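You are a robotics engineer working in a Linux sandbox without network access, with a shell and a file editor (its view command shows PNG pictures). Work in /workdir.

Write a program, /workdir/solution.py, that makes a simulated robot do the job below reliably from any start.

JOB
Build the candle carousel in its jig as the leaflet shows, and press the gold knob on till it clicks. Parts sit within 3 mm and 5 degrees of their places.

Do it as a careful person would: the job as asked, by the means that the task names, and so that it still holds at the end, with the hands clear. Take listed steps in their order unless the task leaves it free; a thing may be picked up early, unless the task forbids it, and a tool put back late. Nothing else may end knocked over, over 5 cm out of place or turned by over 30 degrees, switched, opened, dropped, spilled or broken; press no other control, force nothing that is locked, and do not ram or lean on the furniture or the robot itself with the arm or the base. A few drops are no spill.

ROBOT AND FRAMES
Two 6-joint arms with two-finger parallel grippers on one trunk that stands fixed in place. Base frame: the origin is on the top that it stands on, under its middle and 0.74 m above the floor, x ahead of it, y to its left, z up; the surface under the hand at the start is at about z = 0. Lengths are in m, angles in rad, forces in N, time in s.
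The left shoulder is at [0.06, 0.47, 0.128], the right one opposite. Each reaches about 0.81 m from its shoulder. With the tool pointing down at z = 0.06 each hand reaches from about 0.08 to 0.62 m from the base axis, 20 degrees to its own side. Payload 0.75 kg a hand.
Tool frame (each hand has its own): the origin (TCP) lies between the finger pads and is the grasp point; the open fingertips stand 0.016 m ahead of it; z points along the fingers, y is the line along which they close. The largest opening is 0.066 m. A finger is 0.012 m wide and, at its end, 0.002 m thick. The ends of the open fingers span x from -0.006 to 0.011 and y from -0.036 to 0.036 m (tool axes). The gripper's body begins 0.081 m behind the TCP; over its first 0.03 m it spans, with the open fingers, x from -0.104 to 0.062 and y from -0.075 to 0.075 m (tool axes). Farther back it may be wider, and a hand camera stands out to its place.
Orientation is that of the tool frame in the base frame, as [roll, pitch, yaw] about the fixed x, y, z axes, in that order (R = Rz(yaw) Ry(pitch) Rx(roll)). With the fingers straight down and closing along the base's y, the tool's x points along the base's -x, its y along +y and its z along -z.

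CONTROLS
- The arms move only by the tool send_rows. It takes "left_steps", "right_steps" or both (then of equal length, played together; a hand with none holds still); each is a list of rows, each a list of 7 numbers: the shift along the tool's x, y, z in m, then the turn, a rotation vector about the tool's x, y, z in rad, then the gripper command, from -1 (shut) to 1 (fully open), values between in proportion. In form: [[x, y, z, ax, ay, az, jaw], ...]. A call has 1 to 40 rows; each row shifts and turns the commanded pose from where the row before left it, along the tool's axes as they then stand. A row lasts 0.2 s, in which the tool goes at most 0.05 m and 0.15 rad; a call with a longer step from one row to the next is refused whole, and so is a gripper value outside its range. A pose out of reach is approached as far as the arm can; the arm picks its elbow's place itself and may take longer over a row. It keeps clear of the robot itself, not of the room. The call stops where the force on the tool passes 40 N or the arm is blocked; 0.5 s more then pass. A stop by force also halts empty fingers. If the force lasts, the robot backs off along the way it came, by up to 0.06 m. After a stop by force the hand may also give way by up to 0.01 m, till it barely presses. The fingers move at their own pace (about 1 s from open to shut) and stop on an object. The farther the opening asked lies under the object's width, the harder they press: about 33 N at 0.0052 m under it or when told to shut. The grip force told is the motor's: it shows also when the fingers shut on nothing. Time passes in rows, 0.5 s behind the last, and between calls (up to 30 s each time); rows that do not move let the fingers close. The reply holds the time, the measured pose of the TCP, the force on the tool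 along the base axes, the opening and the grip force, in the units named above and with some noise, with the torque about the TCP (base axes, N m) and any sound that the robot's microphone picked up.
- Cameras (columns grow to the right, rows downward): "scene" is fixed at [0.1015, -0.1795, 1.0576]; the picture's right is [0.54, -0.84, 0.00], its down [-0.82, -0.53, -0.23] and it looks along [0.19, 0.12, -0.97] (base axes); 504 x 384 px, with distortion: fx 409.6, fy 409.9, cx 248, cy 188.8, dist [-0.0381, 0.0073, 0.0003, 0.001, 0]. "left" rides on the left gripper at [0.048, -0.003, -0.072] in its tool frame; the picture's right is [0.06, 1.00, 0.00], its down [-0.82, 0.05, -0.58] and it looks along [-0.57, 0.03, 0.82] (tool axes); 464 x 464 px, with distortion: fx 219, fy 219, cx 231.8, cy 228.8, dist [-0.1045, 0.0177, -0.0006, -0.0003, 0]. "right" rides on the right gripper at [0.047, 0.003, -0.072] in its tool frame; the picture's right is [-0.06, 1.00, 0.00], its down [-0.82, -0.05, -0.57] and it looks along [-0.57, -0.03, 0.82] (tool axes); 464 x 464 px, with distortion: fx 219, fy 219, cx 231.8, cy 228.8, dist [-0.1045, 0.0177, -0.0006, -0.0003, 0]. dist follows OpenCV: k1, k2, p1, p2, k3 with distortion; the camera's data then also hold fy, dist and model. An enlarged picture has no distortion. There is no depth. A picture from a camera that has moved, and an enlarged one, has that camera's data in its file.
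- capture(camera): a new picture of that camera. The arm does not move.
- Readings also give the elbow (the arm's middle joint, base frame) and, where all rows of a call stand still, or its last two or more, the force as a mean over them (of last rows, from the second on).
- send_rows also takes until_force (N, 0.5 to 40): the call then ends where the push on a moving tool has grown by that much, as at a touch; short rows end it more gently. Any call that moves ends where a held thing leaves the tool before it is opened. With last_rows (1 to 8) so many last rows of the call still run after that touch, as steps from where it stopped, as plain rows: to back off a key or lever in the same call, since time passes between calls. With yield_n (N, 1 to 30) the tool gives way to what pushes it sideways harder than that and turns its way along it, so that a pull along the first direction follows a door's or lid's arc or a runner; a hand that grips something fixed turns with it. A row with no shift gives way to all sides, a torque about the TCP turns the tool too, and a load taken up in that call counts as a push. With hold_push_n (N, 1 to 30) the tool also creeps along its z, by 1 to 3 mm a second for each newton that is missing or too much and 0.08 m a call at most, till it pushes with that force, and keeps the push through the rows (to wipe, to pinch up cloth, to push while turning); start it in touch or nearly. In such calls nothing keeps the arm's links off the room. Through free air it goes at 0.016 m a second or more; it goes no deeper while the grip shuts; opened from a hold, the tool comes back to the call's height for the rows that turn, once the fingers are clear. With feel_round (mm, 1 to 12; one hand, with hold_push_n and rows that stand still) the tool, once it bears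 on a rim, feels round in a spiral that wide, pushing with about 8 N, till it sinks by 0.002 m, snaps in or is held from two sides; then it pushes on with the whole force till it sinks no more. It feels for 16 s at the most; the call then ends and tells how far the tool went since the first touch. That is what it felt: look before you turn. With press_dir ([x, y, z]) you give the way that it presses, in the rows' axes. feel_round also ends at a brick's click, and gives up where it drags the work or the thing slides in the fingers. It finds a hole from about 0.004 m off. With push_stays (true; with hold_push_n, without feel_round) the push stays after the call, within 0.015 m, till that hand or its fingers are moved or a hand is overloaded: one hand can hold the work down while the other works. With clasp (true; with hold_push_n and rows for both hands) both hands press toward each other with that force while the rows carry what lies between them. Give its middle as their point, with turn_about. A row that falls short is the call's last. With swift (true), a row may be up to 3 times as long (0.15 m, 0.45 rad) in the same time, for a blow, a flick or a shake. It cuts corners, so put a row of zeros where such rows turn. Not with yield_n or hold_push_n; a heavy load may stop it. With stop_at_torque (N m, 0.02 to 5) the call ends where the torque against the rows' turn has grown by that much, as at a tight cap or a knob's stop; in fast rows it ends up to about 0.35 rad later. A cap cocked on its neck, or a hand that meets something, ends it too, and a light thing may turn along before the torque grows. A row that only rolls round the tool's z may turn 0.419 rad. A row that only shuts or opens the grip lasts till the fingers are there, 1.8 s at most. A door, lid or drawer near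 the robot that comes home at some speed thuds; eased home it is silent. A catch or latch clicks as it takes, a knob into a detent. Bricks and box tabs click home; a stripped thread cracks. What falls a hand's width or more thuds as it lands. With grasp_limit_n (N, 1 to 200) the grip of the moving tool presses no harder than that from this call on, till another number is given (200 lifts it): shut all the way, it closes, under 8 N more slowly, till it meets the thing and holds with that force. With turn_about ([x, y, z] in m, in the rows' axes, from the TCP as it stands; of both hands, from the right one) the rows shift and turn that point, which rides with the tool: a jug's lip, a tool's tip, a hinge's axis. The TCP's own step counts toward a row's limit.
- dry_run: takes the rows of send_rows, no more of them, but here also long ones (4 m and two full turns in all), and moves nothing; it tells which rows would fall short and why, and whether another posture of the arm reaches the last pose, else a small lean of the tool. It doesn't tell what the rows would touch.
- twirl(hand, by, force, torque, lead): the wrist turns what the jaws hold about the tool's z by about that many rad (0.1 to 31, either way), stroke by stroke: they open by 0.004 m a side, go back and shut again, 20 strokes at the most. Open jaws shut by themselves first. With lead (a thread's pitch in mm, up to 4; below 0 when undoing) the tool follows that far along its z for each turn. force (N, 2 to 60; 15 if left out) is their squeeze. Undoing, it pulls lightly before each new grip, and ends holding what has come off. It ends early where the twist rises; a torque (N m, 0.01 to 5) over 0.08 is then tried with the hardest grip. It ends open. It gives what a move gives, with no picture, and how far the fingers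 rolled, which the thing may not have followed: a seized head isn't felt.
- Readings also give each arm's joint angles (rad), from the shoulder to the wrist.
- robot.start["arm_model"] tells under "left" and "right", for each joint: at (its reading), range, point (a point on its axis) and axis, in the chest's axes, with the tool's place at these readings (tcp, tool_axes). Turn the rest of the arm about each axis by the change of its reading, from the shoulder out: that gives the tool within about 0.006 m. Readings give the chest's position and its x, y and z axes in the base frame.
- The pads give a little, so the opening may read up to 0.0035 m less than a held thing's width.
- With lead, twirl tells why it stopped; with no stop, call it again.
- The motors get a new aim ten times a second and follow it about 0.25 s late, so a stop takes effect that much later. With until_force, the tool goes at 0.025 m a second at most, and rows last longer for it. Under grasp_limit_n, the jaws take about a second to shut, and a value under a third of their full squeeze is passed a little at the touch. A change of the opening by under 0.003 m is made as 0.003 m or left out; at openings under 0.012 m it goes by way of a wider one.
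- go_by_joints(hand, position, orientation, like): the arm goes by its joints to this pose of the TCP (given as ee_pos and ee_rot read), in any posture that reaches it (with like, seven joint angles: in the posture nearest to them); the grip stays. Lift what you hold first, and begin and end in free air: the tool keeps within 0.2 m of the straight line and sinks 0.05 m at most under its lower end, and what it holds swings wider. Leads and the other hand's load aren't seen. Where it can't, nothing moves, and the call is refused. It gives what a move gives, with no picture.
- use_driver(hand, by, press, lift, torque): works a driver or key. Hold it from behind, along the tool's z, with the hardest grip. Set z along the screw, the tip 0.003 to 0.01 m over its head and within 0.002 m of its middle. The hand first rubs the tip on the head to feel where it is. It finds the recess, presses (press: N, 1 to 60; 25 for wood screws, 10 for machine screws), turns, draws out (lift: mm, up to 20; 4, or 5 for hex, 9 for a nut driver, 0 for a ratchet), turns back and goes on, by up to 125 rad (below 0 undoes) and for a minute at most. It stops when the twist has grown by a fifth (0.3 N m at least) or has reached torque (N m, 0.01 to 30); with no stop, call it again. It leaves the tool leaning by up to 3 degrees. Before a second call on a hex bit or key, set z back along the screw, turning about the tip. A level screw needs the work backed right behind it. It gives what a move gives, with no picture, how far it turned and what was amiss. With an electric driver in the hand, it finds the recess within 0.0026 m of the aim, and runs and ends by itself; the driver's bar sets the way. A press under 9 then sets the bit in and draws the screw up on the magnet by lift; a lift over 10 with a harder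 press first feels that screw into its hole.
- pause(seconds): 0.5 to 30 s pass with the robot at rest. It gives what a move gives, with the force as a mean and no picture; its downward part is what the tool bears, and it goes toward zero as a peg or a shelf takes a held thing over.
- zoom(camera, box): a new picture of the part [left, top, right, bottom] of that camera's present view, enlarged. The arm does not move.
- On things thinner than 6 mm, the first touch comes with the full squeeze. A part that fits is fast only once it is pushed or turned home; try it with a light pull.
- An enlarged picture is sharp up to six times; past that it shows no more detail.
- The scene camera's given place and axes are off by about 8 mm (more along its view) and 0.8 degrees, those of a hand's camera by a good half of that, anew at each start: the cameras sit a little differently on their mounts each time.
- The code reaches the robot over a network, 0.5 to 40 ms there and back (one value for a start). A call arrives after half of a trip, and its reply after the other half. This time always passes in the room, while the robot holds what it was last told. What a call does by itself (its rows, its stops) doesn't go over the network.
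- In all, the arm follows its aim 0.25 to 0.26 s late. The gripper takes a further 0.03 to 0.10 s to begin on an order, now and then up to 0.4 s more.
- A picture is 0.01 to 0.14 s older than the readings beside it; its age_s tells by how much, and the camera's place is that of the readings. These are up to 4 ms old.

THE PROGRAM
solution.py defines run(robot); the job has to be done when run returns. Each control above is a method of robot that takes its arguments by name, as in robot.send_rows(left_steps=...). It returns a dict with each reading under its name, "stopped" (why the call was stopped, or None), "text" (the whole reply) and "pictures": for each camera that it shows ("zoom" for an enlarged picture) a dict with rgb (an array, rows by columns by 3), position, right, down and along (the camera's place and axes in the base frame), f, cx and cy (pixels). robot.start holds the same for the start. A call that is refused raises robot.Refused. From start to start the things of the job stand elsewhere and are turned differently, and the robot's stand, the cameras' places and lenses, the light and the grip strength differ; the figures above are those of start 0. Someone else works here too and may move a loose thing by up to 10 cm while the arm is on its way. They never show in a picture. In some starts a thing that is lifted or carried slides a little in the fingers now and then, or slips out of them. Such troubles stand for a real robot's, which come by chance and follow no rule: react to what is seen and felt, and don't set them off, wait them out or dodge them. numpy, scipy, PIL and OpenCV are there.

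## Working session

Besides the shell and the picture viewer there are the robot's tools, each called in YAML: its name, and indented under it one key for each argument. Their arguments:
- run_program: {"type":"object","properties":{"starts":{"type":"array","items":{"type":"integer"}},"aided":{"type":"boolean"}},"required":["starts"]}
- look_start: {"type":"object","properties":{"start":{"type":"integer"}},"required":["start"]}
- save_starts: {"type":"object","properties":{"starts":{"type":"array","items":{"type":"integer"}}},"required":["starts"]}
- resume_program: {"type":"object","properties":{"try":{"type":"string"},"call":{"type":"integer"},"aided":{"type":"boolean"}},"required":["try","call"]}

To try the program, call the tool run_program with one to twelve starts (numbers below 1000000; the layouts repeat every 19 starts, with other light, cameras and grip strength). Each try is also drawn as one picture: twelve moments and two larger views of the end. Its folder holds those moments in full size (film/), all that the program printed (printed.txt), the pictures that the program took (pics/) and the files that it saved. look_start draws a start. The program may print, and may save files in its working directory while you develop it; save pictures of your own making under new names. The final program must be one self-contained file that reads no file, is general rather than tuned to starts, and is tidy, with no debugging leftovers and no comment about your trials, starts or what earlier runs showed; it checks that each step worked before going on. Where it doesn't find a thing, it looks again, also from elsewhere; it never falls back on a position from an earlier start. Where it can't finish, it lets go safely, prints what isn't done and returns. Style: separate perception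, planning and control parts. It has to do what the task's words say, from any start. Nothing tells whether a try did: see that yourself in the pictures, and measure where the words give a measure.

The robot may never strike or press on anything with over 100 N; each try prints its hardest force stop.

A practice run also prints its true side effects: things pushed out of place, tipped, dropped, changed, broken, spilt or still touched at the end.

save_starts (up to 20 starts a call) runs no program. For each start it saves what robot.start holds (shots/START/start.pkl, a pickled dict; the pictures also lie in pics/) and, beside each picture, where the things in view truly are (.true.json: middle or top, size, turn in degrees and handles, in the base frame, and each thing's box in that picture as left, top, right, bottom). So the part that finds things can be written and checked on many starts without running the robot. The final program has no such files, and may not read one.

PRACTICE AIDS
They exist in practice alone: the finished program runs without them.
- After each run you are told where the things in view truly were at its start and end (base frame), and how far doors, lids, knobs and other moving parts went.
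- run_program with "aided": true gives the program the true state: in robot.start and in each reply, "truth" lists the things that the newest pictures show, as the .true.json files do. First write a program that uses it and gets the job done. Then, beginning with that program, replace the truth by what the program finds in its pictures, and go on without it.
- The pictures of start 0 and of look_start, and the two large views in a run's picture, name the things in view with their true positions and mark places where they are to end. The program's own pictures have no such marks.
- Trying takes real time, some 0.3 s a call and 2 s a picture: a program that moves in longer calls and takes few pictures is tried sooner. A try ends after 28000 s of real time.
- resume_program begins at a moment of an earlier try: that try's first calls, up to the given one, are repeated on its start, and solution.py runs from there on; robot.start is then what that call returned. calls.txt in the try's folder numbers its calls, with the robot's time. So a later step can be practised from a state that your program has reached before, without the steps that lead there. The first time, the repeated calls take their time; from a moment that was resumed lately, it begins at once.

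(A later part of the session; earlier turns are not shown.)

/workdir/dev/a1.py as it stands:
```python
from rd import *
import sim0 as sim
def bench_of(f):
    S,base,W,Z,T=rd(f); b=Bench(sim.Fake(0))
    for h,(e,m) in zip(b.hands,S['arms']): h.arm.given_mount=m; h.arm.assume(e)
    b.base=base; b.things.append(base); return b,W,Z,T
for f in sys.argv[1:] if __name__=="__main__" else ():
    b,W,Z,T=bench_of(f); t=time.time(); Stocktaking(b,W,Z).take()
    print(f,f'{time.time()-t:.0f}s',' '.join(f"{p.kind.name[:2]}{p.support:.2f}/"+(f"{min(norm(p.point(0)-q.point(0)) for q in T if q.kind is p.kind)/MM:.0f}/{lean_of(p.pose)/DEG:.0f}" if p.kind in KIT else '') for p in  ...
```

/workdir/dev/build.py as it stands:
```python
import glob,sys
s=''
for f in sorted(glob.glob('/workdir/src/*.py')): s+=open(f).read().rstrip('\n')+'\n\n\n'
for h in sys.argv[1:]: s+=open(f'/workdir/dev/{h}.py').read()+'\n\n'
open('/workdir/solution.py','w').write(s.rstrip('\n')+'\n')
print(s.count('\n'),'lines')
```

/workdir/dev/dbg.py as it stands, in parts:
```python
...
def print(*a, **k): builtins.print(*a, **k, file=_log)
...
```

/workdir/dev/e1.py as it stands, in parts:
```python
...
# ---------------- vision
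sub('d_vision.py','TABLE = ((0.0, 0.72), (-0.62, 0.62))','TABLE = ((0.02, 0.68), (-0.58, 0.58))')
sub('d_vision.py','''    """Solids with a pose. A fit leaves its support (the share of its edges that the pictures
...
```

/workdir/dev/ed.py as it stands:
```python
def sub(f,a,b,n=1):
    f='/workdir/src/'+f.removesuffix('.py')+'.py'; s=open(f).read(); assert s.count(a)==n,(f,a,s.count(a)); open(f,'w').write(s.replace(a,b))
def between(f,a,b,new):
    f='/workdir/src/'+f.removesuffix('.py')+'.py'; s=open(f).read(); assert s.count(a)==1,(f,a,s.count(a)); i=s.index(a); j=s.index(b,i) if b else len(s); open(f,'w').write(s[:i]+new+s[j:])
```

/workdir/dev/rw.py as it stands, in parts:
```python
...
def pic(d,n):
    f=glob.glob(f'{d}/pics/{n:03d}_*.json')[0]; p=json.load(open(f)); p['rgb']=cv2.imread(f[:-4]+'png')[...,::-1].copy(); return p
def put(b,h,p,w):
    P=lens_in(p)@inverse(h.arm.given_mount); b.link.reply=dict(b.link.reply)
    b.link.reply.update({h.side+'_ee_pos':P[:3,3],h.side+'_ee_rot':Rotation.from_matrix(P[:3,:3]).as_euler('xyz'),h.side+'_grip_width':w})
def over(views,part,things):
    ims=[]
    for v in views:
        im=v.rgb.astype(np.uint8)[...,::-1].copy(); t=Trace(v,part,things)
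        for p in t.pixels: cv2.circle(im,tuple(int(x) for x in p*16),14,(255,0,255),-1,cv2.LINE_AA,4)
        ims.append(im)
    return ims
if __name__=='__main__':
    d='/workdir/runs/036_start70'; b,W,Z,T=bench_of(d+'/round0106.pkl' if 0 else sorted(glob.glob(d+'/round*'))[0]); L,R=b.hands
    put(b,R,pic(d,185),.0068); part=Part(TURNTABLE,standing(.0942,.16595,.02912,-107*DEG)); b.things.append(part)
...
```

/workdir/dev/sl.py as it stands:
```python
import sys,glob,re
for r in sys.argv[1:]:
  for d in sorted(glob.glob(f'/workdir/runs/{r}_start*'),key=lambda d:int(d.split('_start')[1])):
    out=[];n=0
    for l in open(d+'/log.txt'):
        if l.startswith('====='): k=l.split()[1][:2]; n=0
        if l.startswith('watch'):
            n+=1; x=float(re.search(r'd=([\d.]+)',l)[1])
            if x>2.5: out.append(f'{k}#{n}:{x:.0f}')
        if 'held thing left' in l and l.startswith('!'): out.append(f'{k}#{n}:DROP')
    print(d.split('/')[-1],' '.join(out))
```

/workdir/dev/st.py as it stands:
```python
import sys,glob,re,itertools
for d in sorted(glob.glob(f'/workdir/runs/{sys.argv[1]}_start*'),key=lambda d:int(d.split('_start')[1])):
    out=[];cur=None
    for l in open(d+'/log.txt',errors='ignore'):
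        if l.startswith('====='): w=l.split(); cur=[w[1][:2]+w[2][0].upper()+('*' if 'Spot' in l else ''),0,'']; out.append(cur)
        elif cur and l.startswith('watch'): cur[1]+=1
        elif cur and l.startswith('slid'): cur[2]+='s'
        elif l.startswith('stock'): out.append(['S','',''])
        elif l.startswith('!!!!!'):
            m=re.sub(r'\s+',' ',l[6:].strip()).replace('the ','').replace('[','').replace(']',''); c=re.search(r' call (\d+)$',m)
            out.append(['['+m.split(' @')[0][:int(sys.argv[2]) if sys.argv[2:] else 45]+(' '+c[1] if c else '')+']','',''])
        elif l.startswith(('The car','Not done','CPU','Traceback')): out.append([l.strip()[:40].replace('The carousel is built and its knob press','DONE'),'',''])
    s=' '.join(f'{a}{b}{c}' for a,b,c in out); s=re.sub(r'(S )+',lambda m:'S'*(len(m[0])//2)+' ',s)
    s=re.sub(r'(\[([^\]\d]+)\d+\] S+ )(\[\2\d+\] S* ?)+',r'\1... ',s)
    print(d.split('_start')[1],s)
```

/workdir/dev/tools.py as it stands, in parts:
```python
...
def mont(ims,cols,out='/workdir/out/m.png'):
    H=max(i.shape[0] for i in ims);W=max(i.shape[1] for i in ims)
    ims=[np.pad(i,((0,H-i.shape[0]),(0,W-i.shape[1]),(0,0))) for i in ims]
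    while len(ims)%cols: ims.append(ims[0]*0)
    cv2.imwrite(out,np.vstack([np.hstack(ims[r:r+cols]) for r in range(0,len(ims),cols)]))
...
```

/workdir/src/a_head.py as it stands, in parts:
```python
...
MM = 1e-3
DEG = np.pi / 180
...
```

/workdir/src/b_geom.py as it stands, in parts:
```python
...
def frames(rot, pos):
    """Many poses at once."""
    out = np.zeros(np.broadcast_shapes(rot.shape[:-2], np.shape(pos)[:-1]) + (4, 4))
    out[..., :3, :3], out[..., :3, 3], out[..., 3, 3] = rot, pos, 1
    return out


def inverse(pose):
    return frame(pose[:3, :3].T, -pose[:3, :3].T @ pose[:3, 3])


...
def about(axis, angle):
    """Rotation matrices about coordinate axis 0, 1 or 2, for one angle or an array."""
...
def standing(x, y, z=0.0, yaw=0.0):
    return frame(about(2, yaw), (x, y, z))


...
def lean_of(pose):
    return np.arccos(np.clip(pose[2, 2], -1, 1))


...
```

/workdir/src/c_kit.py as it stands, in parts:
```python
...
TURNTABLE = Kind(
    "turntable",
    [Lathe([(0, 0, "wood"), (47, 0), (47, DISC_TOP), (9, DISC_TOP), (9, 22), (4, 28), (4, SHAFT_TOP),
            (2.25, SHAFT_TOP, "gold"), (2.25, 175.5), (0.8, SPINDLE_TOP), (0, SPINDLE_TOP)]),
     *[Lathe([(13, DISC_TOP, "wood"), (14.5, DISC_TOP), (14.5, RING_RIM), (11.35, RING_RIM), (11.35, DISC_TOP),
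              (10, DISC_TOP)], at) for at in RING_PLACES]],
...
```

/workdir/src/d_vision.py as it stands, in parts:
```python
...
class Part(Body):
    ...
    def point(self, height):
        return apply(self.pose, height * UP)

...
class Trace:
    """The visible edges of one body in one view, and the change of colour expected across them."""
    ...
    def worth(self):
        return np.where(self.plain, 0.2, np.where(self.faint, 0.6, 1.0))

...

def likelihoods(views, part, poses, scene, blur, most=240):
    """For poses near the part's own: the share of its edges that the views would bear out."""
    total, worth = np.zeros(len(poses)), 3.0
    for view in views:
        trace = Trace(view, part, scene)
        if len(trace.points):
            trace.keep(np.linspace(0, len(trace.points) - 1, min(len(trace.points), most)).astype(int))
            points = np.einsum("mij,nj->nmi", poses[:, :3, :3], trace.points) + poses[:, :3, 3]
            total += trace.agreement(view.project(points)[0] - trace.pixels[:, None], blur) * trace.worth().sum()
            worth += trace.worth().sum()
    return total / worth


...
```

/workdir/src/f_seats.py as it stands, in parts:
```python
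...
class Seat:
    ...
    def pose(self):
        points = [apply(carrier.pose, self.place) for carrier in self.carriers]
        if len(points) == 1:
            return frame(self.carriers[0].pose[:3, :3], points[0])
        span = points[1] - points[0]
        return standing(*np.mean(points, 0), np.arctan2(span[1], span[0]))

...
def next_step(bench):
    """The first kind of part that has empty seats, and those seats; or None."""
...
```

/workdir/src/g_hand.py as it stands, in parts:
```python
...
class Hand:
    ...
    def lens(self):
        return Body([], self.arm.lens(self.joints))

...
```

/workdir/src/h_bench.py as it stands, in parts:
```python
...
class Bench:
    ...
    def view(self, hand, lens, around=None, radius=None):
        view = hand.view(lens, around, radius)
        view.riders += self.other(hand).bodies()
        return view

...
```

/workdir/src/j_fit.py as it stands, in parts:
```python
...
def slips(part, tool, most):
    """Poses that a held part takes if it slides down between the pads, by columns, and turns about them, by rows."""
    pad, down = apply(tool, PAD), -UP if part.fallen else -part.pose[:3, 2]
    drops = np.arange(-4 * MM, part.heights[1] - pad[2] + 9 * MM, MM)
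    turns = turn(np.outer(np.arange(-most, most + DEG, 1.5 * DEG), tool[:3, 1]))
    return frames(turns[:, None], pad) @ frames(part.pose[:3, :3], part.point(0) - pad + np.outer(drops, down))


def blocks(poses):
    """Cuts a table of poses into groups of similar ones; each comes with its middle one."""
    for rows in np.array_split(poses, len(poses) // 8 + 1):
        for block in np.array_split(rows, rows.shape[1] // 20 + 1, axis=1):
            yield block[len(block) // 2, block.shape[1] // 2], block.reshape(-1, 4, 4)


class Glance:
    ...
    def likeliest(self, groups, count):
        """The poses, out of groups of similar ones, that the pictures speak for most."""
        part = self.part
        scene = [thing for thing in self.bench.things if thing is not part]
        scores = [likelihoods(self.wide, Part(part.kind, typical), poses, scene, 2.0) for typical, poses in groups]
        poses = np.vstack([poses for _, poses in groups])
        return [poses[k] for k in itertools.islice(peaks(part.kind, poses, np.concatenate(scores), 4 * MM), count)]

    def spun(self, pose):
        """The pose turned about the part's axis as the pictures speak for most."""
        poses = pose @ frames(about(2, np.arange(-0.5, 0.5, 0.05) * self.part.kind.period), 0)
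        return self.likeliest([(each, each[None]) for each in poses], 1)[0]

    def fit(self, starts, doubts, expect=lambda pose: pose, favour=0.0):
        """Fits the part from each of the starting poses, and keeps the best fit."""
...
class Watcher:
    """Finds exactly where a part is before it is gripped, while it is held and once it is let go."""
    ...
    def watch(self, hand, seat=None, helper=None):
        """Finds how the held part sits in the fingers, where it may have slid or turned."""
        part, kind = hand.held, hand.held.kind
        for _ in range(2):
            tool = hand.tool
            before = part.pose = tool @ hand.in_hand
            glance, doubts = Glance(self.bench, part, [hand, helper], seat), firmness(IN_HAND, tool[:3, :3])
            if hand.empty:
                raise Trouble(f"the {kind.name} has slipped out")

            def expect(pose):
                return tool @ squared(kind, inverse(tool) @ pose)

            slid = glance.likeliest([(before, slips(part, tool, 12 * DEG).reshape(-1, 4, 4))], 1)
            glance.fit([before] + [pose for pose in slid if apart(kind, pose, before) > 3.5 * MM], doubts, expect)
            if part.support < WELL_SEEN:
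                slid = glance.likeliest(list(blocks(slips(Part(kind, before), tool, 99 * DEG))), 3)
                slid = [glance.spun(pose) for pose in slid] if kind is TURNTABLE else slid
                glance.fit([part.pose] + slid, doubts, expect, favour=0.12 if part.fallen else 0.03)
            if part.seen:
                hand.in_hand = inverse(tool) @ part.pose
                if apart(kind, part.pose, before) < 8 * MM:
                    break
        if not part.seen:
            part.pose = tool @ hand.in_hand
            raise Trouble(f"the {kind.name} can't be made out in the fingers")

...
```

View /workdir/out/m.png

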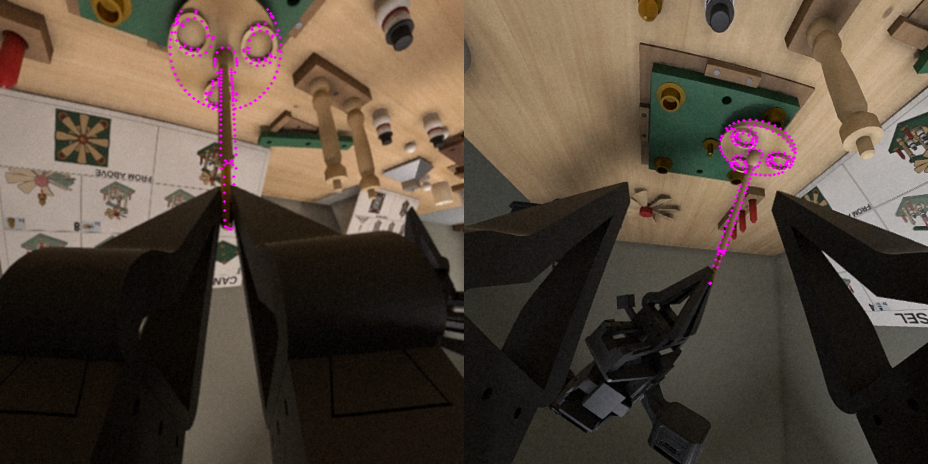

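```bash
cd /workdir/dev; python3 - <<'E'
from ed import *
sub('j_fit.py','''                slid = glance.likeliest(list(blocks(slips(Part(kind, before), tool, 99 * DEG))), 3)
                slid = [glance.spun(pose) for pose in slid] if kind is TURNTABLE else slid
''','''                spins = np.arange(0, kind.period, 12 * DEG) if kind is TURNTABLE and not part.seen else [0]
                tables = [slips(Part(kind, before @ standing(0, 0, 0, spin)), tool, 99 * DEG) for spin in spins]
                slid = glance.likeliest([block for table in tables for block in blocks(table)], 3)
''')
sub('j_fit.py','''    def spun(self, pose):
        """The pose turned about the part's axis as the pictures speak for most."""
        poses = pose @ frames(about(2, np.arange(-0.5, 0.5, 0.05) * self.part.kind.period), 0)
        return self.likeliest([(each, each[None]) for each in poses], 1)[0]

''','')
E
python3 rw.py
```

```text
pad in part [ -2.31   1.2  115.8 ]
0.67 [381.09 -48.45  46.84] 19.734177130710023 pad [  4.46  -2.9  169.52] 24s
0.40 [ 195.16 -157.16  114.44] 55.02175434479165 pad [ -2.3    4.67 181.95] 15s
0.50 [ 198.95 -154.62  187.11] 53.21613698545361 pad [ -4.66   0.48 181.38] 11s
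```

```bash
cd /workdir/dev; cat > rw2.py <<'E'
from rw import *
d='/workdir/runs/036_start70'; b,W,Z,T=bench_of(sorted(glob.glob(d+'/round*'))[0]); L,R=b.hands
put(b,R,pic(d,185),.0068); part=Part(TURNTABLE,standing(.0942,.16595,.02912,-107*DEG)); b.things.append(part)
R.held,R.in_hand=part,inverse(R.tool)@part.pose; ih=R.in_hand
def go(nums,helper=None):
    P=[pic(d,n) for n in nums]; put(b,R,P[0],.0039)
    if helper: put(b,L,P[1],.066)
    it=itertools.cycle(P); b.link.picture=lambda *a:next(it)
    try: Watcher(b).watch(R,next_step(b)[1][0] if helper else None,helper)
    except Trouble as e: print(e)
    v=b.view(R,R.lens()); t=Trace(v,part,b.things)
    print(f'{part.support:.2f} showing {part.showing:.0f}',part.point(0)/MM,f'{lean_of(part.pose)/DEG:.1f} lik',likelihoods([v],part,part.pose[None],b.things,2.0),t.worth().sum())
    return over([v],part,b.things)
go((189,190,191,192,193),L); good=R.in_hand; ims=[]
for nums in ((204,205),(216,217)):
    for start in (good,ih):
        R.in_hand=start; ims+=go(nums)
mont(ims,4)
E
python3 rw2.py
```

```text
0.67 showing 833 [381.09 -48.45  46.84] 19.7 lik [0.34] 108.80000000000001
0.70 showing 341 [379.75 -52.14  55.66] 18.7 lik [0.43] 104.20000000000002
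0.40 showing 102 [ 195.16 -157.16  114.44] 55.0 lik [0.23] 37.2
0.65 showing 201 [379.08 -51.64 132.48] 18.1 lik [0.33] 100.4
0.50 showing 67 [ 198.95 -154.62  187.11] 53.2 lik [0.32] 33.8
```

View /workdir/out/m.png

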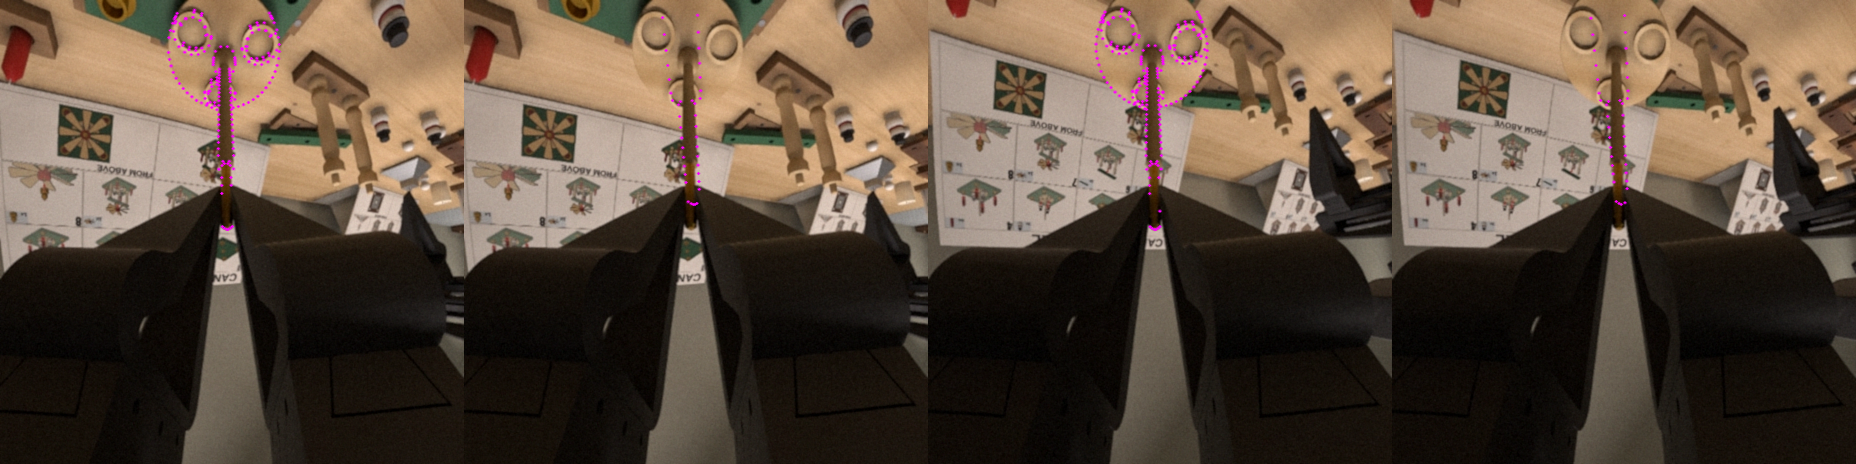

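```bash
cd /workdir/dev; python3 - <<'E'
from ed import *
sub('d_vision.py','''def likelihoods(views, part, poses, scene, blur, most=240):
    """For poses near the part's own: the share of its edges that the views would bear out."""
    total, worth = np.zeros(len(poses)), 3.0
''','''def likelihoods(views, part, poses, scene, blur, most=240, caution=3.0):
    """For poses near the part's own: the share of its edges that the views would bear out.
    The caution is a number of edges that count as missed, which tells against poses that show few."""
    total, worth = np.zeros(len(poses)), caution
''')
sub('j_fit.py','poses, scene, 2.0) for typical, poses in groups]','poses, scene, 2.0, caution=40) for typical, poses in groups]')
E
python3 rw2.py
```

```text
0.67 showing 833 [381.09 -48.45  46.84] 19.7 lik [0.34] 108.80000000000001
0.70 showing 341 [379.75 -52.14  55.66] 18.7 lik [0.43] 104.20000000000002
0.48 showing 345 [379.84 -52.1   55.51] 18.6 lik [0.39] 105.0
0.65 showing 201 [379.08 -51.64 132.48] 18.1 lik [0.33] 100.4
0.49 showing 69 [ 212.43 -147.58  170.99] 46.6 lik [0.25] 34.400000000000006
```

```bash
cd /workdir; python3 dev/build.py dbg lg; python3 dev/lint.py | grep -v 'unused local'
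```

```text
2892 lines
unused top ['spot']
unused methods []
unread attrs []
unknown attrs ['DOUBT', 'merit', 'reshape']
long lines 5 max 129 lines 2747
```

run_program:
  starts: [70,75,76,77,78,79]

```text
start 70: the program ran to its end; ended at 1302 s after 1002 calls; force stops 0; side effects: none; picture: runs/037_start70/film.png
truly, at the start (base frame, m): spindle turntable middle [0.097, 0.167, 0.089], turned -137.0 degrees; snowman figure middle [0.296, 0.075, 0.028], turned 151.0 degrees; snowman figure middle [0.388, 0.229, 0.028], turned -132.0 degrees; snowman figure middle [0.347, 0.319, 0.028], turned -161.0 degrees; taper candle middle [0.46, -0.222, 0.038], turned -90.0 degrees; taper candle middle [0.46, -0.277, 0.038], turned -90.0 degrees; taper candle middle [0.46, -0.332, 0.038], turned -90.0 degrees; taper candle middle [0.46, -0.387, 0.038], turned -90.0 degrees; turned pillar middle [0.385, 0.143, 0.082], turned -90.0 degrees; turned pillar middle [0.385, 0.077, 0.082], turned -90.0 degrees; bridge bar middle [0.483, 0.161, 0.018], turned 111.0 degrees; fan wheel middle [0.241, -0.351, 0.013], turned 101.0 degrees; spindle knob middle [0.459, -0.099, 0.018], turned -87.0 degrees; carousel base middle [0.33, -0.08, 0.024], turned -90.0 degrees; ball knob middle [0.352, 0.385, 0.01], turned 0.0 degrees; ball knob middle [0.408, 0.385, 0.01], turned 0.0 degrees
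truly, at the end (base frame, m): spindle turntable middle [0.33, -0.08, 0.115], turned 153.0 degrees; snowman figure middle [0.347, -0.106, 0.062], turned -94.0 degrees; snowman figure middle [0.344, -0.052, 0.062], turned -60.0 degrees; snowman figure middle [0.299, -0.081, 0.062], turned -37.0 degrees; taper candle middle [0.392, -0.018, 0.056], turned 112.0 degrees; taper candle middle [0.268, -0.018, 0.056], turned 174.0 degrees; taper candle middle [0.392, -0.142, 0.056], turned -149.0 degrees; taper candle middle [0.268, -0.142, 0.056], turned 109.0 degrees; turned pillar middle [0.33, -0.15, 0.084], turned 3.0 degrees; turned pillar middle [0.33, -0.01, 0.084], turned -149.0 degrees; bridge bar middle [0.33, -0.08, 0.153], turned 90.0 degrees; fan wheel middle [0.33, -0.08, 0.18], turned 12.0 degrees; spindle knob middle [0.33, -0.08, 0.211], turned 5.0 degrees; square top frame middle [0.3, 0.51, 0.017], turned -90.0 degrees; ball knob middle [0.352, 0.385, 0.01], turned 0.0 degrees; ball knob middle [0.296, 0.385, 0.01], turned 0.0 degrees

start 75: the program ran to its end; ended at 1441 s after 1072 calls; force stops 0; side effects: none; picture: runs/037_start75/film.png
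truly, at the start (base frame, m): spindle turntable middle [0.19, 0.122, 0.089], turned -90.0 degrees; snowman figure middle [0.162, -0.126, 0.028], turned -138.0 degrees; snowman figure middle [0.272, 0.214, 0.028], turned 151.0 degrees; snowman figure middle [0.167, -0.06, 0.028], turned 91.0 degrees; taper candle middle [0.46, -0.272, 0.038], turned -90.0 degrees; taper candle middle [0.46, -0.327, 0.038], turned -90.0 degrees; taper candle middle [0.46, -0.382, 0.038], turned -90.0 degrees; turned pillar middle [0.385, 0.093, 0.082], turned -90.0 degrees; turned pillar middle [0.385, 0.027, 0.082], turned -90.0 degrees; bridge bar middle [0.498, -0.019, 0.013], turned 113.0 degrees; fan wheel middle [0.186, -0.333, 0.013], turned -176.0 degrees; spindle knob middle [0.526, -0.214, 0.018], turned 91.0 degrees; carousel base middle [0.33, -0.13, 0.024], turned -90.0 degrees; ball knob middle [0.352, 0.335, 0.01], turned 0.0 degrees; ball knob middle [0.296, 0.335, 0.01], turned 0.0 degrees; ball knob middle [0.408, 0.335, 0.01], turned 0.0 degrees
truly, at the end (base frame, m): spindle turntable middle [0.33, -0.13, 0.115], turned -121.0 degrees; snowman figure middle [0.329, -0.161, 0.062], turned 172.0 degrees; snowman figure middle [0.357, -0.115, 0.062], turned -133.0 degrees; snowman figure middle [0.303, -0.114, 0.062], turned -150.0 degrees; taper candle middle [0.392, -0.068, 0.056], turned 134.0 degrees; taper candle middle [0.268, -0.192, 0.056], turned 134.0 degrees; taper candle middle [0.268, -0.068, 0.056], turned -33.0 degrees; taper candle middle [0.392, -0.192, 0.056], turned 171.0 degrees; turned pillar middle [0.33, -0.06, 0.084], turned 178.0 degrees; turned pillar middle [0.33, -0.2, 0.084], turned 22.0 degrees; bridge bar middle [0.33, -0.13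, 0.153], turned 90.0 degrees; fan wheel middle [0.33, -0.13, 0.18], turned 141.0 degrees; spindle knob middle [0.33, -0.13, 0.211], turned 87.0 degrees; square top frame middle [0.3, 0.46, 0.017], turned -90.0 degrees; ball knob middle [0.352, 0.335, 0.01], turned 0.0 degrees; ball knob middle [0.296, 0.335, 0.01], turned 0.0 degrees

start 76: the program ran to its end; ended at 2371 s after 1687 calls; force stops 0; side effects: none; picture: runs/037_start76/film.png
truly, at the start (base frame, m): spindle turntable middle [0.285, 0.243, 0.089], turned -144.0 degrees; snowman figure middle [0.509, 0.026, 0.028], turned -11.0 degrees; snowman figure middle [0.475, -0.105, 0.028], turned -14.0 degrees; snowman figure middle [0.263, 0.069, 0.028], turned -56.0 degrees; taper candle middle [0.46, -0.272, 0.038], turned -90.0 degrees; taper candle middle [0.46, -0.327, 0.038], turned -90.0 degrees; taper candle middle [0.46, -0.382, 0.038], turned -90.0 degrees; taper candle middle [0.46, -0.437, 0.038], turned -90.0 degrees; turned pillar middle [0.385, 0.093, 0.082], turned -90.0 degrees; turned pillar middle [0.385, 0.027, 0.082], turned -90.0 degrees; bridge bar middle [0.448, 0.226, 0.006], turned 49.0 degrees; fan wheel middle [0.161, -0.322, 0.013], turned -86.0 degrees; spindle knob middle [0.154, -0.149, 0.018], turned 63.0 degrees; carousel base middle [0.33, -0.13, 0.024], turned -90.0 degrees; ball knob middle [0.352, 0.335, 0.01], turned 0.0 degrees; ball knob middle [0.296, 0.335, 0.01], turned 0.0 degrees
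truly, at the end (base frame, m): spindle turntable middle [0.33, -0.131, 0.115], turned 89.0 degrees; snowman figure middle [0.315, -0.104, 0.062], turned 20.0 degrees; snowman figure middle [0.361, -0.132, 0.062], turned 22.0 degrees; snowman figure middle [0.314, -0.157, 0.062], turned 36.0 degrees; taper candle middle [0.393, -0.069, 0.056], turned 133.0 degrees; taper candle middle [0.393, -0.193, 0.056], turned 161.0 degrees; taper candle middle [0.269, -0.193, 0.056], turned -26.0 degrees; taper candle middle [0.269, -0.069, 0.056], turned 65.0 degrees; turned pillar middle [0.331, -0.061, 0.084], turned -178.0 degrees; turned pillar middle [0.33, -0.201, 0.084], turned 24.0 degrees; bridge bar middle [0.331, -0.131, 0.153], turned 90.0 degrees; fan wheel middle [0.33, -0.131, 0.18], turned 59.0 degrees; spindle knob middle [0.33, -0.131, 0.211], turned -115.0 degrees; square top frame middle [0.3, 0.46, 0.017], turned -90.0 degrees; ball knob middle [0.352, 0.335, 0.01], turned 0.0 degrees; ball knob middle [0.296, 0.335, 0.01], turned 0.0 degrees

start 77: the program ran to its end; ended at 1380 s after 1043 calls; force stops 0; side effects: none; picture: runs/037_start77/film.png
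truly, at the start (base frame, m): spindle turntable middle [0.348, 0.397, 0.089], turned 91.0 degrees; snowman figure middle [0.404, 0.3, 0.028], turned -46.0 degrees; snowman figure middle [0.151, 0.069, 0.028], turned -35.0 degrees; snowman figure middle [0.49, -0.071, 0.028], turned -41.0 degrees; taper candle middle [0.46, -0.122, 0.038], turned -90.0 degrees; taper candle middle [0.46, -0.177, 0.038], turned -90.0 degrees; taper candle middle [0.46, -0.232, 0.038], turned -90.0 degrees; taper candle middle [0.46, -0.287, 0.038], turned -90.0 degrees; turned pillar middle [0.385, 0.243, 0.082], turned -90.0 degrees; turned pillar middle [0.385, 0.177, 0.082], turned -90.0 degrees; bridge bar middle [0.132, 0.232, 0.006], turned -92.0 degrees; fan wheel middle [0.192, -0.249, 0.013], turned 151.0 degrees; spindle knob middle [0.537, -0.007, 0.018], turned 115.0 degrees; carousel base middle [0.33, 0.02, 0.024], turned -90.0 degrees; ball knob middle [0.352, 0.485, 0.01], turned 0.0 degrees; ball knob middle [0.408, 0.485, 0.01], turned 0.0 degrees
truly, at the end (base frame, m): spindle turntable middle [0.33, 0.02, 0.115], turned -83.0 degrees; snowman figure middle [0.299, 0.016, 0.062], turned 69.0 degrees; snowman figure middle [0.342, 0.049, 0.062], turned 22.0 degrees; snowman figure middle [0.349, -0.005, 0.062], turned 103.0 degrees; taper candle middle [0.392, 0.082, 0.056], turned 45.0 degrees; taper candle middle [0.392, -0.042, 0.056], turned -81.0 degrees; taper candle middle [0.268, 0.082, 0.056], turned 166.0 degrees; taper candle middle [0.268, -0.042, 0.056], turned -127.0 degrees; turned pillar middle [0.33, 0.09, 0.084], turned -178.0 degrees; turned pillar middle [0.33, -0.05, 0.084], turned -142.0 degrees; bridge bar middle [0.33, 0.02, 0.153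], turned -90.0 degrees; fan wheel middle [0.33, 0.02, 0.18], turned 28.0 degrees; spindle knob middle [0.33, 0.02, 0.211], turned 121.0 degrees; ball knob middle [0.352, 0.485, 0.01], turned 0.0 degrees; ball knob middle [0.296, 0.485, 0.01], turned 0.0 degrees; ball knob middle [0.408, 0.485, 0.01], turned 0.0 degrees

start 78: the program ran to its end; ended at 1312 s after 1079 calls; force stops 0; side effects: none; picture: runs/037_start78/film.png
truly, at the start (base frame, m): spindle turntable middle [0.124, -0.016, 0.089], turned 31.0 degrees; snowman figure middle [0.282, 0.163, 0.028], turned 33.0 degrees; snowman figure middle [0.318, 0.252, 0.028], turned 74.0 degrees; snowman figure middle [0.182, 0.156, 0.028], turned 19.0 degrees; taper candle middle [0.46, -0.172, 0.038], turned -90.0 degrees; taper candle middle [0.46, -0.227, 0.038], turned -90.0 degrees; taper candle middle [0.46, -0.282, 0.038], turned -90.0 degrees; taper candle middle [0.46, -0.337, 0.038], turned -90.0 degrees; turned pillar middle [0.385, 0.193, 0.082], turned -90.0 degrees; turned pillar middle [0.385, 0.127, 0.082], turned -90.0 degrees; bridge bar middle [0.515, 0.222, 0.006], turned 115.0 degrees; fan wheel middle [0.283, -0.298, 0.013], turned -136.0 degrees; spindle knob middle [0.527, 0.003, 0.018], turned -47.0 degrees; carousel base middle [0.33, -0.03, 0.024], turned -90.0 degrees; carousel leaflet middle [0.679, -0.03, 0.133], turned -90.0 degrees; ball knob middle [0.352, 0.435, 0.01], turned 0.0 degrees
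truly, at the end (base frame, m): spindle turntable middle [0.33, -0.03, 0.115], turned -59.0 degrees; snowman figure middle [0.303, -0.046, 0.062], turned -10.0 degrees; snowman figure middle [0.357, -0.045, 0.062], turned 75.0 degrees; snowman figure middle [0.329, 0.001, 0.062], turned 122.0 degrees; taper candle middle [0.392, -0.092, 0.056], turned -82.0 degrees; taper candle middle [0.268, 0.032, 0.056], turned 166.0 degrees; taper candle middle [0.268, -0.092, 0.056], turned -120.0 degrees; taper candle middle [0.392, 0.032, 0.056], turned -43.0 degrees; turned pillar middle [0.33, 0.04, 0.084], turned 14.0 degrees; turned pillar middle [0.33, -0.1, 0.084], turned 30.0 degrees; bridge bar middle [0.33, -0.03, 0.153], turned 90.0 degrees; fan wheel middle [0.33, -0.03, 0.18], turned -156.0 degrees; spindle knob middle [0.33, -0.03, 0.211], turned -57.0 degrees; ball knob middle [0.352, 0.435, 0.01], turned 0.0 degrees; ball knob middle [0.296, 0.435, 0.01], turned 0.0 degrees; ball knob middle [0.408, 0.435, 0.01], turned 0.0 degrees

start 79: the program ran to its end; ended at 1200 s after 932 calls; force stops 0; side effects: none; picture: runs/037_start79/film.png
truly, at the start (base frame, m): spindle turntable middle [0.498, 0.001, 0.089], turned -57.0 degrees; snowman figure middle [0.371, 0.423, 0.028], turned -50.0 degrees; snowman figure middle [0.362, 0.365, 0.028], turned -26.0 degrees; snowman figure middle [0.076, 0.143, 0.028], turned 106.0 degrees; taper candle middle [0.46, -0.122, 0.038], turned -90.0 degrees; taper candle middle [0.46, -0.177, 0.038], turned -90.0 degrees; taper candle middle [0.46, -0.232, 0.038], turned -90.0 degrees; taper candle middle [0.46, -0.287, 0.038], turned -90.0 degrees; turned pillar middle [0.385, 0.243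, 0.082], turned -90.0 degrees; turned pillar middle [0.385, 0.177, 0.082], turned -90.0 degrees; bridge bar middle [0.513, 0.259, 0.006], turned -88.0 degrees; fan wheel middle [0.173, -0.187, 0.013], turned 158.0 degrees; spindle knob middle [0.526, -0.346, 0.018], turned -73.0 degrees; carousel base middle [0.33, 0.02, 0.024], turned -90.0 degrees; carousel leaflet middle [0.679, 0.02, 0.133], turned -90.0 degrees; ball knob middle [0.352, 0.485, 0.01], turned 0.0 degrees
truly, at the end (base frame, m): spindle turntable middle [0.33, 0.02, 0.115], turned -46.0 degrees; snowman figure middle [0.323, 0.05, 0.062], turned 118.0 degrees; snowman figure middle [0.308, -0.001, 0.062], turned -42.0 degrees; snowman figure middle [0.36, 0.011, 0.062], turned 89.0 degrees; taper candle middle [0.392, 0.082, 0.056], turned 45.0 degrees; taper candle middle [0.268, -0.042, 0.056], turned -8.0 degrees; taper candle middle [0.392, -0.042, 0.056], turned -150.0 degrees; taper candle middle [0.268, 0.082, 0.056], turned 173.0 degrees; turned pillar middle [0.33, -0.05, 0.084], turned -30.0 degrees; turned pillar middle [0.33, 0.09, 0.084], turned -54.0 degrees; bridge bar middle [0.33, 0.02, 0.153], turned -90.0 degrees; fan wheel middle [0.33, 0.02, 0.18], turned -178.0 degrees; spindle knob middle [0.33, 0.02, 0.211], turned -135.0 degrees; ball knob middle [0.296, 0.485, 0.01], turned 0.0 degrees; ball knob middle [0.352, 0.485, 0.01], turned 0.0 degrees; ball knob middle [0.24, 0.485, 0.01], turned 0.0 degrees
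```

```bash
cd /workdir; python3 dev/st.py 037 60; python3 dev/sl.py 037;  grep -h HEARD runs/037_*/log.txt | sort | uniq -c
```

```text
70 S knR*2 tuR5 snL6 snR5 snL5 caR7 caR6 caR5 caR5 piR6 piR5 baL10 faR6 knR7 S DONE CPU 332 t=1302 call 1002
75 SS tuR5 snL5 snR6 snL6 caR7 caR6 caR5 caR5 piR6 piR5 baL0 [bar isn't where it was 740] S baR11 faR5s knR6 S DONE CPU 448 t=1441 call 1072
76 S tuL5 snR7 snR5 snL5 caR9 caR6 caR7 caR6 piR5 piR8 baL18 faR0 [fan can't be made out in fingers 1015] [fan can't be made out in fingers 1022] S faR8 knR4ssss [knob can't be made out in fingers 1215] [knob can't be made out in fingers 1230] S knR4s [knob can't be seated with this grip 1349] S knR3 [no clear way for right arm 1460] S knR16 S DONE CPU 675 t=2371 call 1687
77 S tuL5 snL5 snL5 snR7 caR5 caR5 caR6 caR6 piL6 piL6 baR12 faR6 knR0 [knob isn't where it was 886] S knL6 S DONE CPU 367 t=1380 call 1043
78 S tuR5 snR5 snL5 snL5 caR8 caR7 caR6 caR7 piL5 piL6 baL19s faR6 knR6 S DONE CPU 352 t=1312 call 1079
79 S tuL6 snR6 snL5 snL6 caR5 caR6 caR5 caR5 piL5 piL5 baL11 faL5 knR7 S DONE CPU 320 t=1200 call 932
037_start70 ca#1:3 fa#2:5
037_start75 sn#1:3 ca#1:3 ca#3:3 ca#1:3 ca#1:3 fa#1:13
037_start76 ca#1:4 ca#2:3 ca#1:6 ca#1:6 ba#6:4 kn#1:44 kn#2:36 kn#3:8 kn#4:9 kn#1:34 kn#2:4 kn#3:4 kn#1:3 kn#1:3
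037_start77 ba#1:3 fa#1:5
037_start78 pi#2:3 pi#3:3 ba#13:10 ba#14:6
037_start79 
      6 HEARD snap
```

```bash
cd /workdir; grep -v "^  fit" runs/037_start76/log.txt | sed -n '/===== fan/,$p' | grep -v "^     [a-z]* \[" | grep -v "    run " | cut -c1-150 | head -90
```

```text
===== fan right Seat [ 156.58 -322.93    0.49] -> [ 324.9  -129.97  166.85] open 50 grip 23/42 tilt 42 merit 2.7 t=1288 call 996
inspect fan [ 157.41 -323.45    0.36] lean 0.1 yaw 0 sup 0.62 moved 1.0
inspect fan [ 157.19 -323.51    0.22] lean 0.1 yaw 0 sup 0.65 moved 0.3
inspect fan [ 157.24 -323.36    0.16] lean 0.2 yaw -0 sup 0.60 moved 0.2
gripped 30.8 t=1317 call 1010
!!!!! the fan can't be made out in the fingers @ watch call 1015
Mishap: the fan can't be made out in the fingers.
> clear right t=1321 call 1015
> back_out right t=1325 call 1017
!!!!! the fan can't be made out in the fingers @ watch call 1022
> put_away right t=1330 call 1024
> set_down right t=1337 call 1025
    go_on  short 10.0 miss 1.9 load 6.7
> release right t=1342 call 1028
> withdraw right t=1346 call 1031
> clear left t=1348 call 1032
> withdraw left t=1348 call 1032
stock 14 views cpu 23 t=1436 call 1108
slow survey 30
===== fan right Seat [196.14 182.93   0.09] -> [ 324.9  -129.97  166.85] open 50 grip 22/35 tilt 35 merit 3.2 t=1436 call 1108
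inspect fan [195.64 182.9   -0.23] lean 0.1 yaw 110 sup 0.61 moved 0.6
inspect fan [195.69 183.11  -0.07] lean 0.1 yaw 110 sup 0.62 moved 0.3
inspect fan [196.03 182.98  -0.16] lean 0.1 yaw 110 sup 0.66 moved 0.4
gripped 30.2 t=1483 call 1121
watch 0.58 d=1.9 [193.9  175.71  43.98] w=30.2 fz=-2.8  t=1485 call 1124
watch 0.62 d=1.1 (array([ 4.57, 53.87]), 'lean 0.6') w=30.2 fz=0.2  t=1499 call 1130
watch 0.61 d=1.1 (array([ 1.57, 39.16]), 'lean 0.2') w=30.2 fz=2.0  t=1507 call 1137
watch 0.60 d=0.8 (array([ 2.9 , 37.44]), 'lean 0.4') w=30.2 fz=2.1  t=1517 call 1142
watch 0.62 d=0.5 (array([ 1.4 , 39.83]), 'lean 0.5') w=30.2 fz=2.7  t=1534 call 1150
watch 0.62 d=0.6 (array([ 1.31, 39.74]), 'lean 0.3') w=30.2 fz=2.3  t=1545 call 1158
    go_on  short 0.1 miss 1.3 load -1.2
watch 0.63 d=0.6 (array([ 0.53, 32.06]), 'lean 0.4') w=30.2 fz=1.1  t=1548 call 1163
    go_on  short 0.9 miss 1.6 load 3.7
watch 0.66 d=0.6 (array([0.32, 0.45]), 'lean 1.2') w=30.2 fz=6.0  t=1555 call 1173
> release right t=1555 call 1173
confirm 0.70 [ 0.26 -0.1 ] lean 0.1 t=1560 call 1180
===== knob right Seat [ 148.74 -149.98    0.53] -> [ 325.1  -130.43  193.17] open 38 grip 12/35 tilt 35 merit 1.8 t=1560 call 1180
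inspect knob [ 149.64 -149.81    0.34] lean 0.2 yaw 1 sup 0.76 moved 1.0
inspect knob [ 149.51 -149.86    0.2 ] lean 0.5 yaw -5 sup 0.76 moved 0.2
inspect knob [ 149.7  -154.34    0.2 ] lean 0.5 yaw -2 sup 0.71 moved 4.5
gripped 18.7 t=1581 call 1193
slid 44.4 [-18.39  -2.44  40.31   0.02 -54.09  -0.01]
watch 0.42 d=44.4 [ 188.08 -175.35   23.36] w=18.7 fz=-4.1  t=1583 call 1198
slid 36.1 [-26.35  -2.66 -24.61  -0.22 -41.49  -0.17]
watch 0.44 d=36.1 [ 195.51 -185.66   90.61] w=18.7 fz=-3.4  t=1588 call 1203
!!!!! the knob can't be made out in the fingers @ watch call 1215
> back_out right t=1630 call 1217
slid 7.9 [ 4.24 -0.19 -3.59  0.38  8.1   0.54]
watch 0.49 d=7.9 [ 321.46 -134.23  235.92] w=18.7 fz=-1.9  t=1631 call 1220
!!!!! the knob can't be made out in the fingers @ watch call 1230
Mishap: the knob can't be made out in the fingers.
> clear right t=1637 call 1230
> back_out right t=1654 call 1232
slid 9.2 [ 6.16  0.04 -5.01 -0.38  7.89 -0.4 ]
watch 0.66 d=9.2 [ 322.35 -137.31  246.13] w=18.7 fz=-2.5  t=1655 call 1237
> put_away right t=1659 call 1239
> set_down right t=1667 call 1240
    go_on  short -1.4 miss 5.1 load 0.2
> release right t=1671 call 1243
> withdraw right t=1675 call 1246
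> clear left t=1677 call 1247
> withdraw left t=1677 call 1247
stock 14 views cpu 39 t=1768 call 1321
slow survey 46
===== knob right Seat [ 155.34 -260.14   12.18] -> [ 325.55 -131.24  193.13] open 38 grip 12/62 tilt 37 merit 2.1 t=1768 call 1321
inspect knob [ 155.6  -260.29   12.  ] lean 99.5 yaw -57 sup 0.64 moved 0.4
inspect knob [ 155.71 -260.51   11.93] lean 99.6 yaw -57 sup 0.74 moved 0.3
inspect knob [ 155.5  -260.02   11.92] lean 99.6 yaw -53 sup 0.69 moved 0.5
gripped 18.9 t=1821 call 1336
slid 33.5 [ -2.71  -1.3  -11.82   0.03  78.51   0.14]
watch 0.40 d=33.5 [ 161.99 -255.33   63.93] w=18.9 fz=-2.9  t=1823 call 1341
watch 0.42 d=4.3 [ 167.16 -258.57   72.62] w=18.9 fz=-2.6  t=1828 call 1344
> back_out right t=1832 call 1346
watch 0.38 d=3.5 [ 169.61 -261.47   84.98] w=18.9 fz=-3.0  t=1833 call 1349
!!!!! the knob can't be seated with this grip @ make/place/carry call 1349
Mishap: the knob can't be seated with this grip.
> clear right t=1833 call 1349
> back_out right t=1836 call 1351
watch 0.42 d=0.9 [ 173.54 -263.75   95.82] w=18.9 fz=-2.4  t=1837 call 1354
> put_away right t=1841 call 1356
> set_down right t=1849 call 1357
    go_on  short 1.2 miss 10.3 load 11.3
> release right t=1854 call 1360
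> withdraw right t=1858 call 1363
> clear left t=1860 call 1364
> withdraw left t=1860 call 1364
stock 14 views cpu 26 t=1950 call 1438
slow survey 33
===== knob right Seat [ 201.27 -336.76    0.28] -> [ 325.55 -131.24  193.13] open 38 grip 12/35 tilt 35 merit 2.6 t=1950 call 1438
inspect knob [ 201.77 -337.01    0.31] lean 0.1 yaw -0 sup 0.76 moved 0.6
```

```bash
cd /workdir/runs/037_start76; awk '/^gripped 30.8/{f=1} f&&n<9{print; n++}' log.txt | cut -c1-120; awk '/^gripped 18.7 t=1581/{f=1} f&&n<26{print; n++}' log.txt | cut -c1-120;  awk '/^gripped 18.9 t=1821/{f=1} f&&n<14{print; n++}' log.txt | cut -c1-120; grep -B14 "^gripped 18.7 t=1581" log.txt | cut -c1-120
```

```text
gripped 30.8 t=1317 call 1010
  fit 201 fitting: fan 0.11 [ 2.59 -4.96 -2.57 -0.05  0.16  0.  ]
  fit 202 fitting: fan 0.19 [ 4.58  0.39 -1.44 -0.89 -1.03 -0.07]
  fit 203 fitting: fan 0.16 [ 1.08 -0.67 -0.26  0.01 -0.2  -0.03]
  fit 204 fitting: fan 0.19 [ 2.82 -1.25 -1.58  0.61  0.57 -0.03]
  fit 205 fitting: fan 0.15 [-0.55  1.46  0.78 -2.97 -2.41 -0.1 ]
  fit 206 fitting: fan 0.20 [ 1.74  0.3  -0.17 -0.42 -0.43  0.05]
  fit 207 fitting: fan 0.08 [ 1.82 -0.6  -0.82  0.3   0.3   0.01]
  fit 208 fitting: fan 0.20 [ 4.69  0.19 -1.38 -1.32 -1.2  -0.06]
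gripped 18.7 t=1581 call 1193
  fit 257 fitting: knob 0.23 [ 2.94 -1.32 -2.41 -0.04 -1.11 -0.01]
  fit 258 fitting: knob 0.27 [-0.55 -0.96 -0.23 -0.3  -0.89 -0.01]
  fit 259 fitting: knob 0.29 [-0.19  0.11  0.2   0.14 -0.5   0.05]
  fit 260 fitting: knob 0.50 [-2.96 -0.37  2.6   1.1   2.94  0.11]
  fit 261 fitting: knob 0.54 [ 1.16 -0.56 -0.66 -0.16 -0.96  0.2 ]
  fit 262 fitting: knob 0.48 [-0.62 -1.19  1.59  0.39  0.83  0.11]
  fit 263 fitting: knob 0.48 [ 0.16 -0.93 -0.85 -0.51 -1.7   0.09]
  fit 264 fitting: knob 0.43 [-0.23 -1.87 -0.12  0.39  1.15 -0.01]
  fit 265 fitting: knob 0.42 [ 0.54 -1.34 -1.17 -0.13 -0.34 -0.02]
  fit 266 fitting: knob 0.32 [-0.66 -1.44  0.61  0.21  0.58  0.01]
  fit 267 fitting: knob 0.43 [ 0.65 -2.28 -0.43 -1.45 -3.81 -0.18]
  fit 268 fitting: knob 0.13 [ 1.49  0.77 -1.11 -0.1  -0.07 -0.04]
slid 44.4 [-18.39  -2.44  40.31   0.02 -54.09  -0.01]
watch 0.42 d=44.4 [ 188.08 -175.35   23.36] w=18.7 fz=-4.1  t=1583 call 1198
  fit 269 fitting: knob 0.34 [-0.12  0.77  0.31 -0.39 -0.95 -0.09]
  fit 270 fitting: knob 0.33 [-2.9   0.52  0.81  0.39  1.14  0.01]
  fit 271 fitting: knob 0.54 [-1.4  -2.31 -0.38  0.91  2.45 -0.06]
  fit 272 fitting: knob 0.45 [-1.96 -2.24  2.26 -0.45 -1.23  0.34]
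  fit 273 fitting: knob 0.60 [-2.13 -2.13  0.49  0.12  0.22 -0.3 ]
  fit 274 fitting: knob 0.51 [-1.42  0.04  1.24 -0.11 -0.44 -0.38]
  fit 275 fitting: knob 0.44 [-3.46  1.14  0.55  0.73  2.1   0.32]
  fit 276 fitting: knob 0.46 [-0.01 -0.45  1.58  0.54  1.26 -0.39]
  fit 277 fitting: knob 0.45 [-4.98  0.09  1.9  -0.3  -0.81  0.4 ]
  fit 278 fitting: knob 0.42 [ 0.88 -0.5  -0.95  0.78  2.24  0.18]
slid 36.1 [-26.35  -2.66 -24.61  -0.22 -41.49  -0.17]
gripped 18.9 t=1821 call 1336
  fit 318 fitting: knob 0.20 [-2.09 -0.39  2.2   1.25 -0.19  0.23]
  fit 319 fitting: knob 0.24 [ 0.98 -2.5   1.45 -1.    0.09 -0.24]
  fit 320 fitting: knob 0.26 [ 1.31  0.21  3.5   2.48 -0.52 -0.16]
  fit 321 fitting: knob 0.33 [ 1.52 -0.01  2.18 -0.6  -0.06 -0.06]
  fit 322 fitting: knob 0.27 [ 2.04  0.23  0.64  0.83  0.25 -0.1 ]
  fit 323 fitting: knob 0.24 [ 0.84 -0.76  1.44 -1.38  0.01 -0.53]
  fit 324 fitting: knob 0.14 [-0.7  -2.2  -0.6  -2.06  0.36 -0.03]
  fit 325 fitting: knob 0.23 [ 0.31 -2.17  1.31 -2.18  0.39 -0.06]
  fit 326 fitting: knob 0.26 [ 0.61  0.56  0.39 -2.89  0.42 -0.27]
  fit 327 fitting: knob 0.40 [ 1.13 -0.49  0.04 -0.53 -0.04 -0.03]
  fit 328 fitting: knob 0.37 [ 1.   -1.24  0.64 -0.13  0.03 -0.01]
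  fit 329 fitting: knob 0.26 [ 2.09 -0.44 -0.95  0.09  0.14 -0.05]
slid 33.5 [ -2.71  -1.3  -11.82   0.03  78.51   0.14]
watch 0.66 d=0.6 (array([0.32, 0.45]), 'lean 1.2') w=30.2 fz=6.0  t=1555 call 1173
> release right t=1555 call 1173
  fit 253 fitting: fan 0.70 [-1.25 -0.39 -0.47 -0.62  0.46 -0.05]; lens 0.57 [-0.27  1.07 -0.46 -0.07  0.08  0.1 ]; lens
confirm 0.70 [ 0.26 -0.1 ] lean 0.1 t=1560 call 1180
===== knob right Seat [ 148.74 -149.98    0.53] -> [ 325.1  -130.43  193.17] open 38 grip 12/35 tilt 35 merit 1.8 t=1560
  fit 254 fitting: knob 0.76 [ 0.9   0.17 -0.19 -0.03  0.1  -2.12]
inspect knob [ 149.64 -149.81    0.34] lean 0.2 yaw 1 sup 0.76 moved 1.0
  fit 255 fitting: knob 0.76 [-0.13 -0.06 -0.14 -0.06  0.26 -5.19]
inspect knob [ 149.51 -149.86    0.2 ] lean 0.5 yaw -5 sup 0.76 moved 0.2
    run  short -9.8 miss 13.4 load 0.0
    run  short -0.3 miss 0.6 load 0.0
  fit 256 fitting: knob 0.71 [ 0.19 -4.47  0.01  0.08  0.01  2.56]
inspect knob [ 149.7  -154.34    0.2 ] lean 0.5 yaw -2 sup 0.71 moved 4.5
    run  short -0.8 miss 1.1 load 0.0
gripped 18.7 t=1581 call 1193
```

```bash
cd /workdir/runs/037_start76; python3 - <<'E'
import cv2,numpy as np
ims=[cv2.putText(cv2.resize(cv2.imread(f'fit{n:03d}.jpg')[:,:928],(760,380)),str(n),(5,20),0,.6,(0,255,255),1) for n in (200,201,256,257,261,318)]
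cv2.imwrite('/tmp/v.png',np.vstack([np.hstack(ims[i:i+2]) for i in range(0,len(ims),2)]))
E
```

```text
(no output)
```

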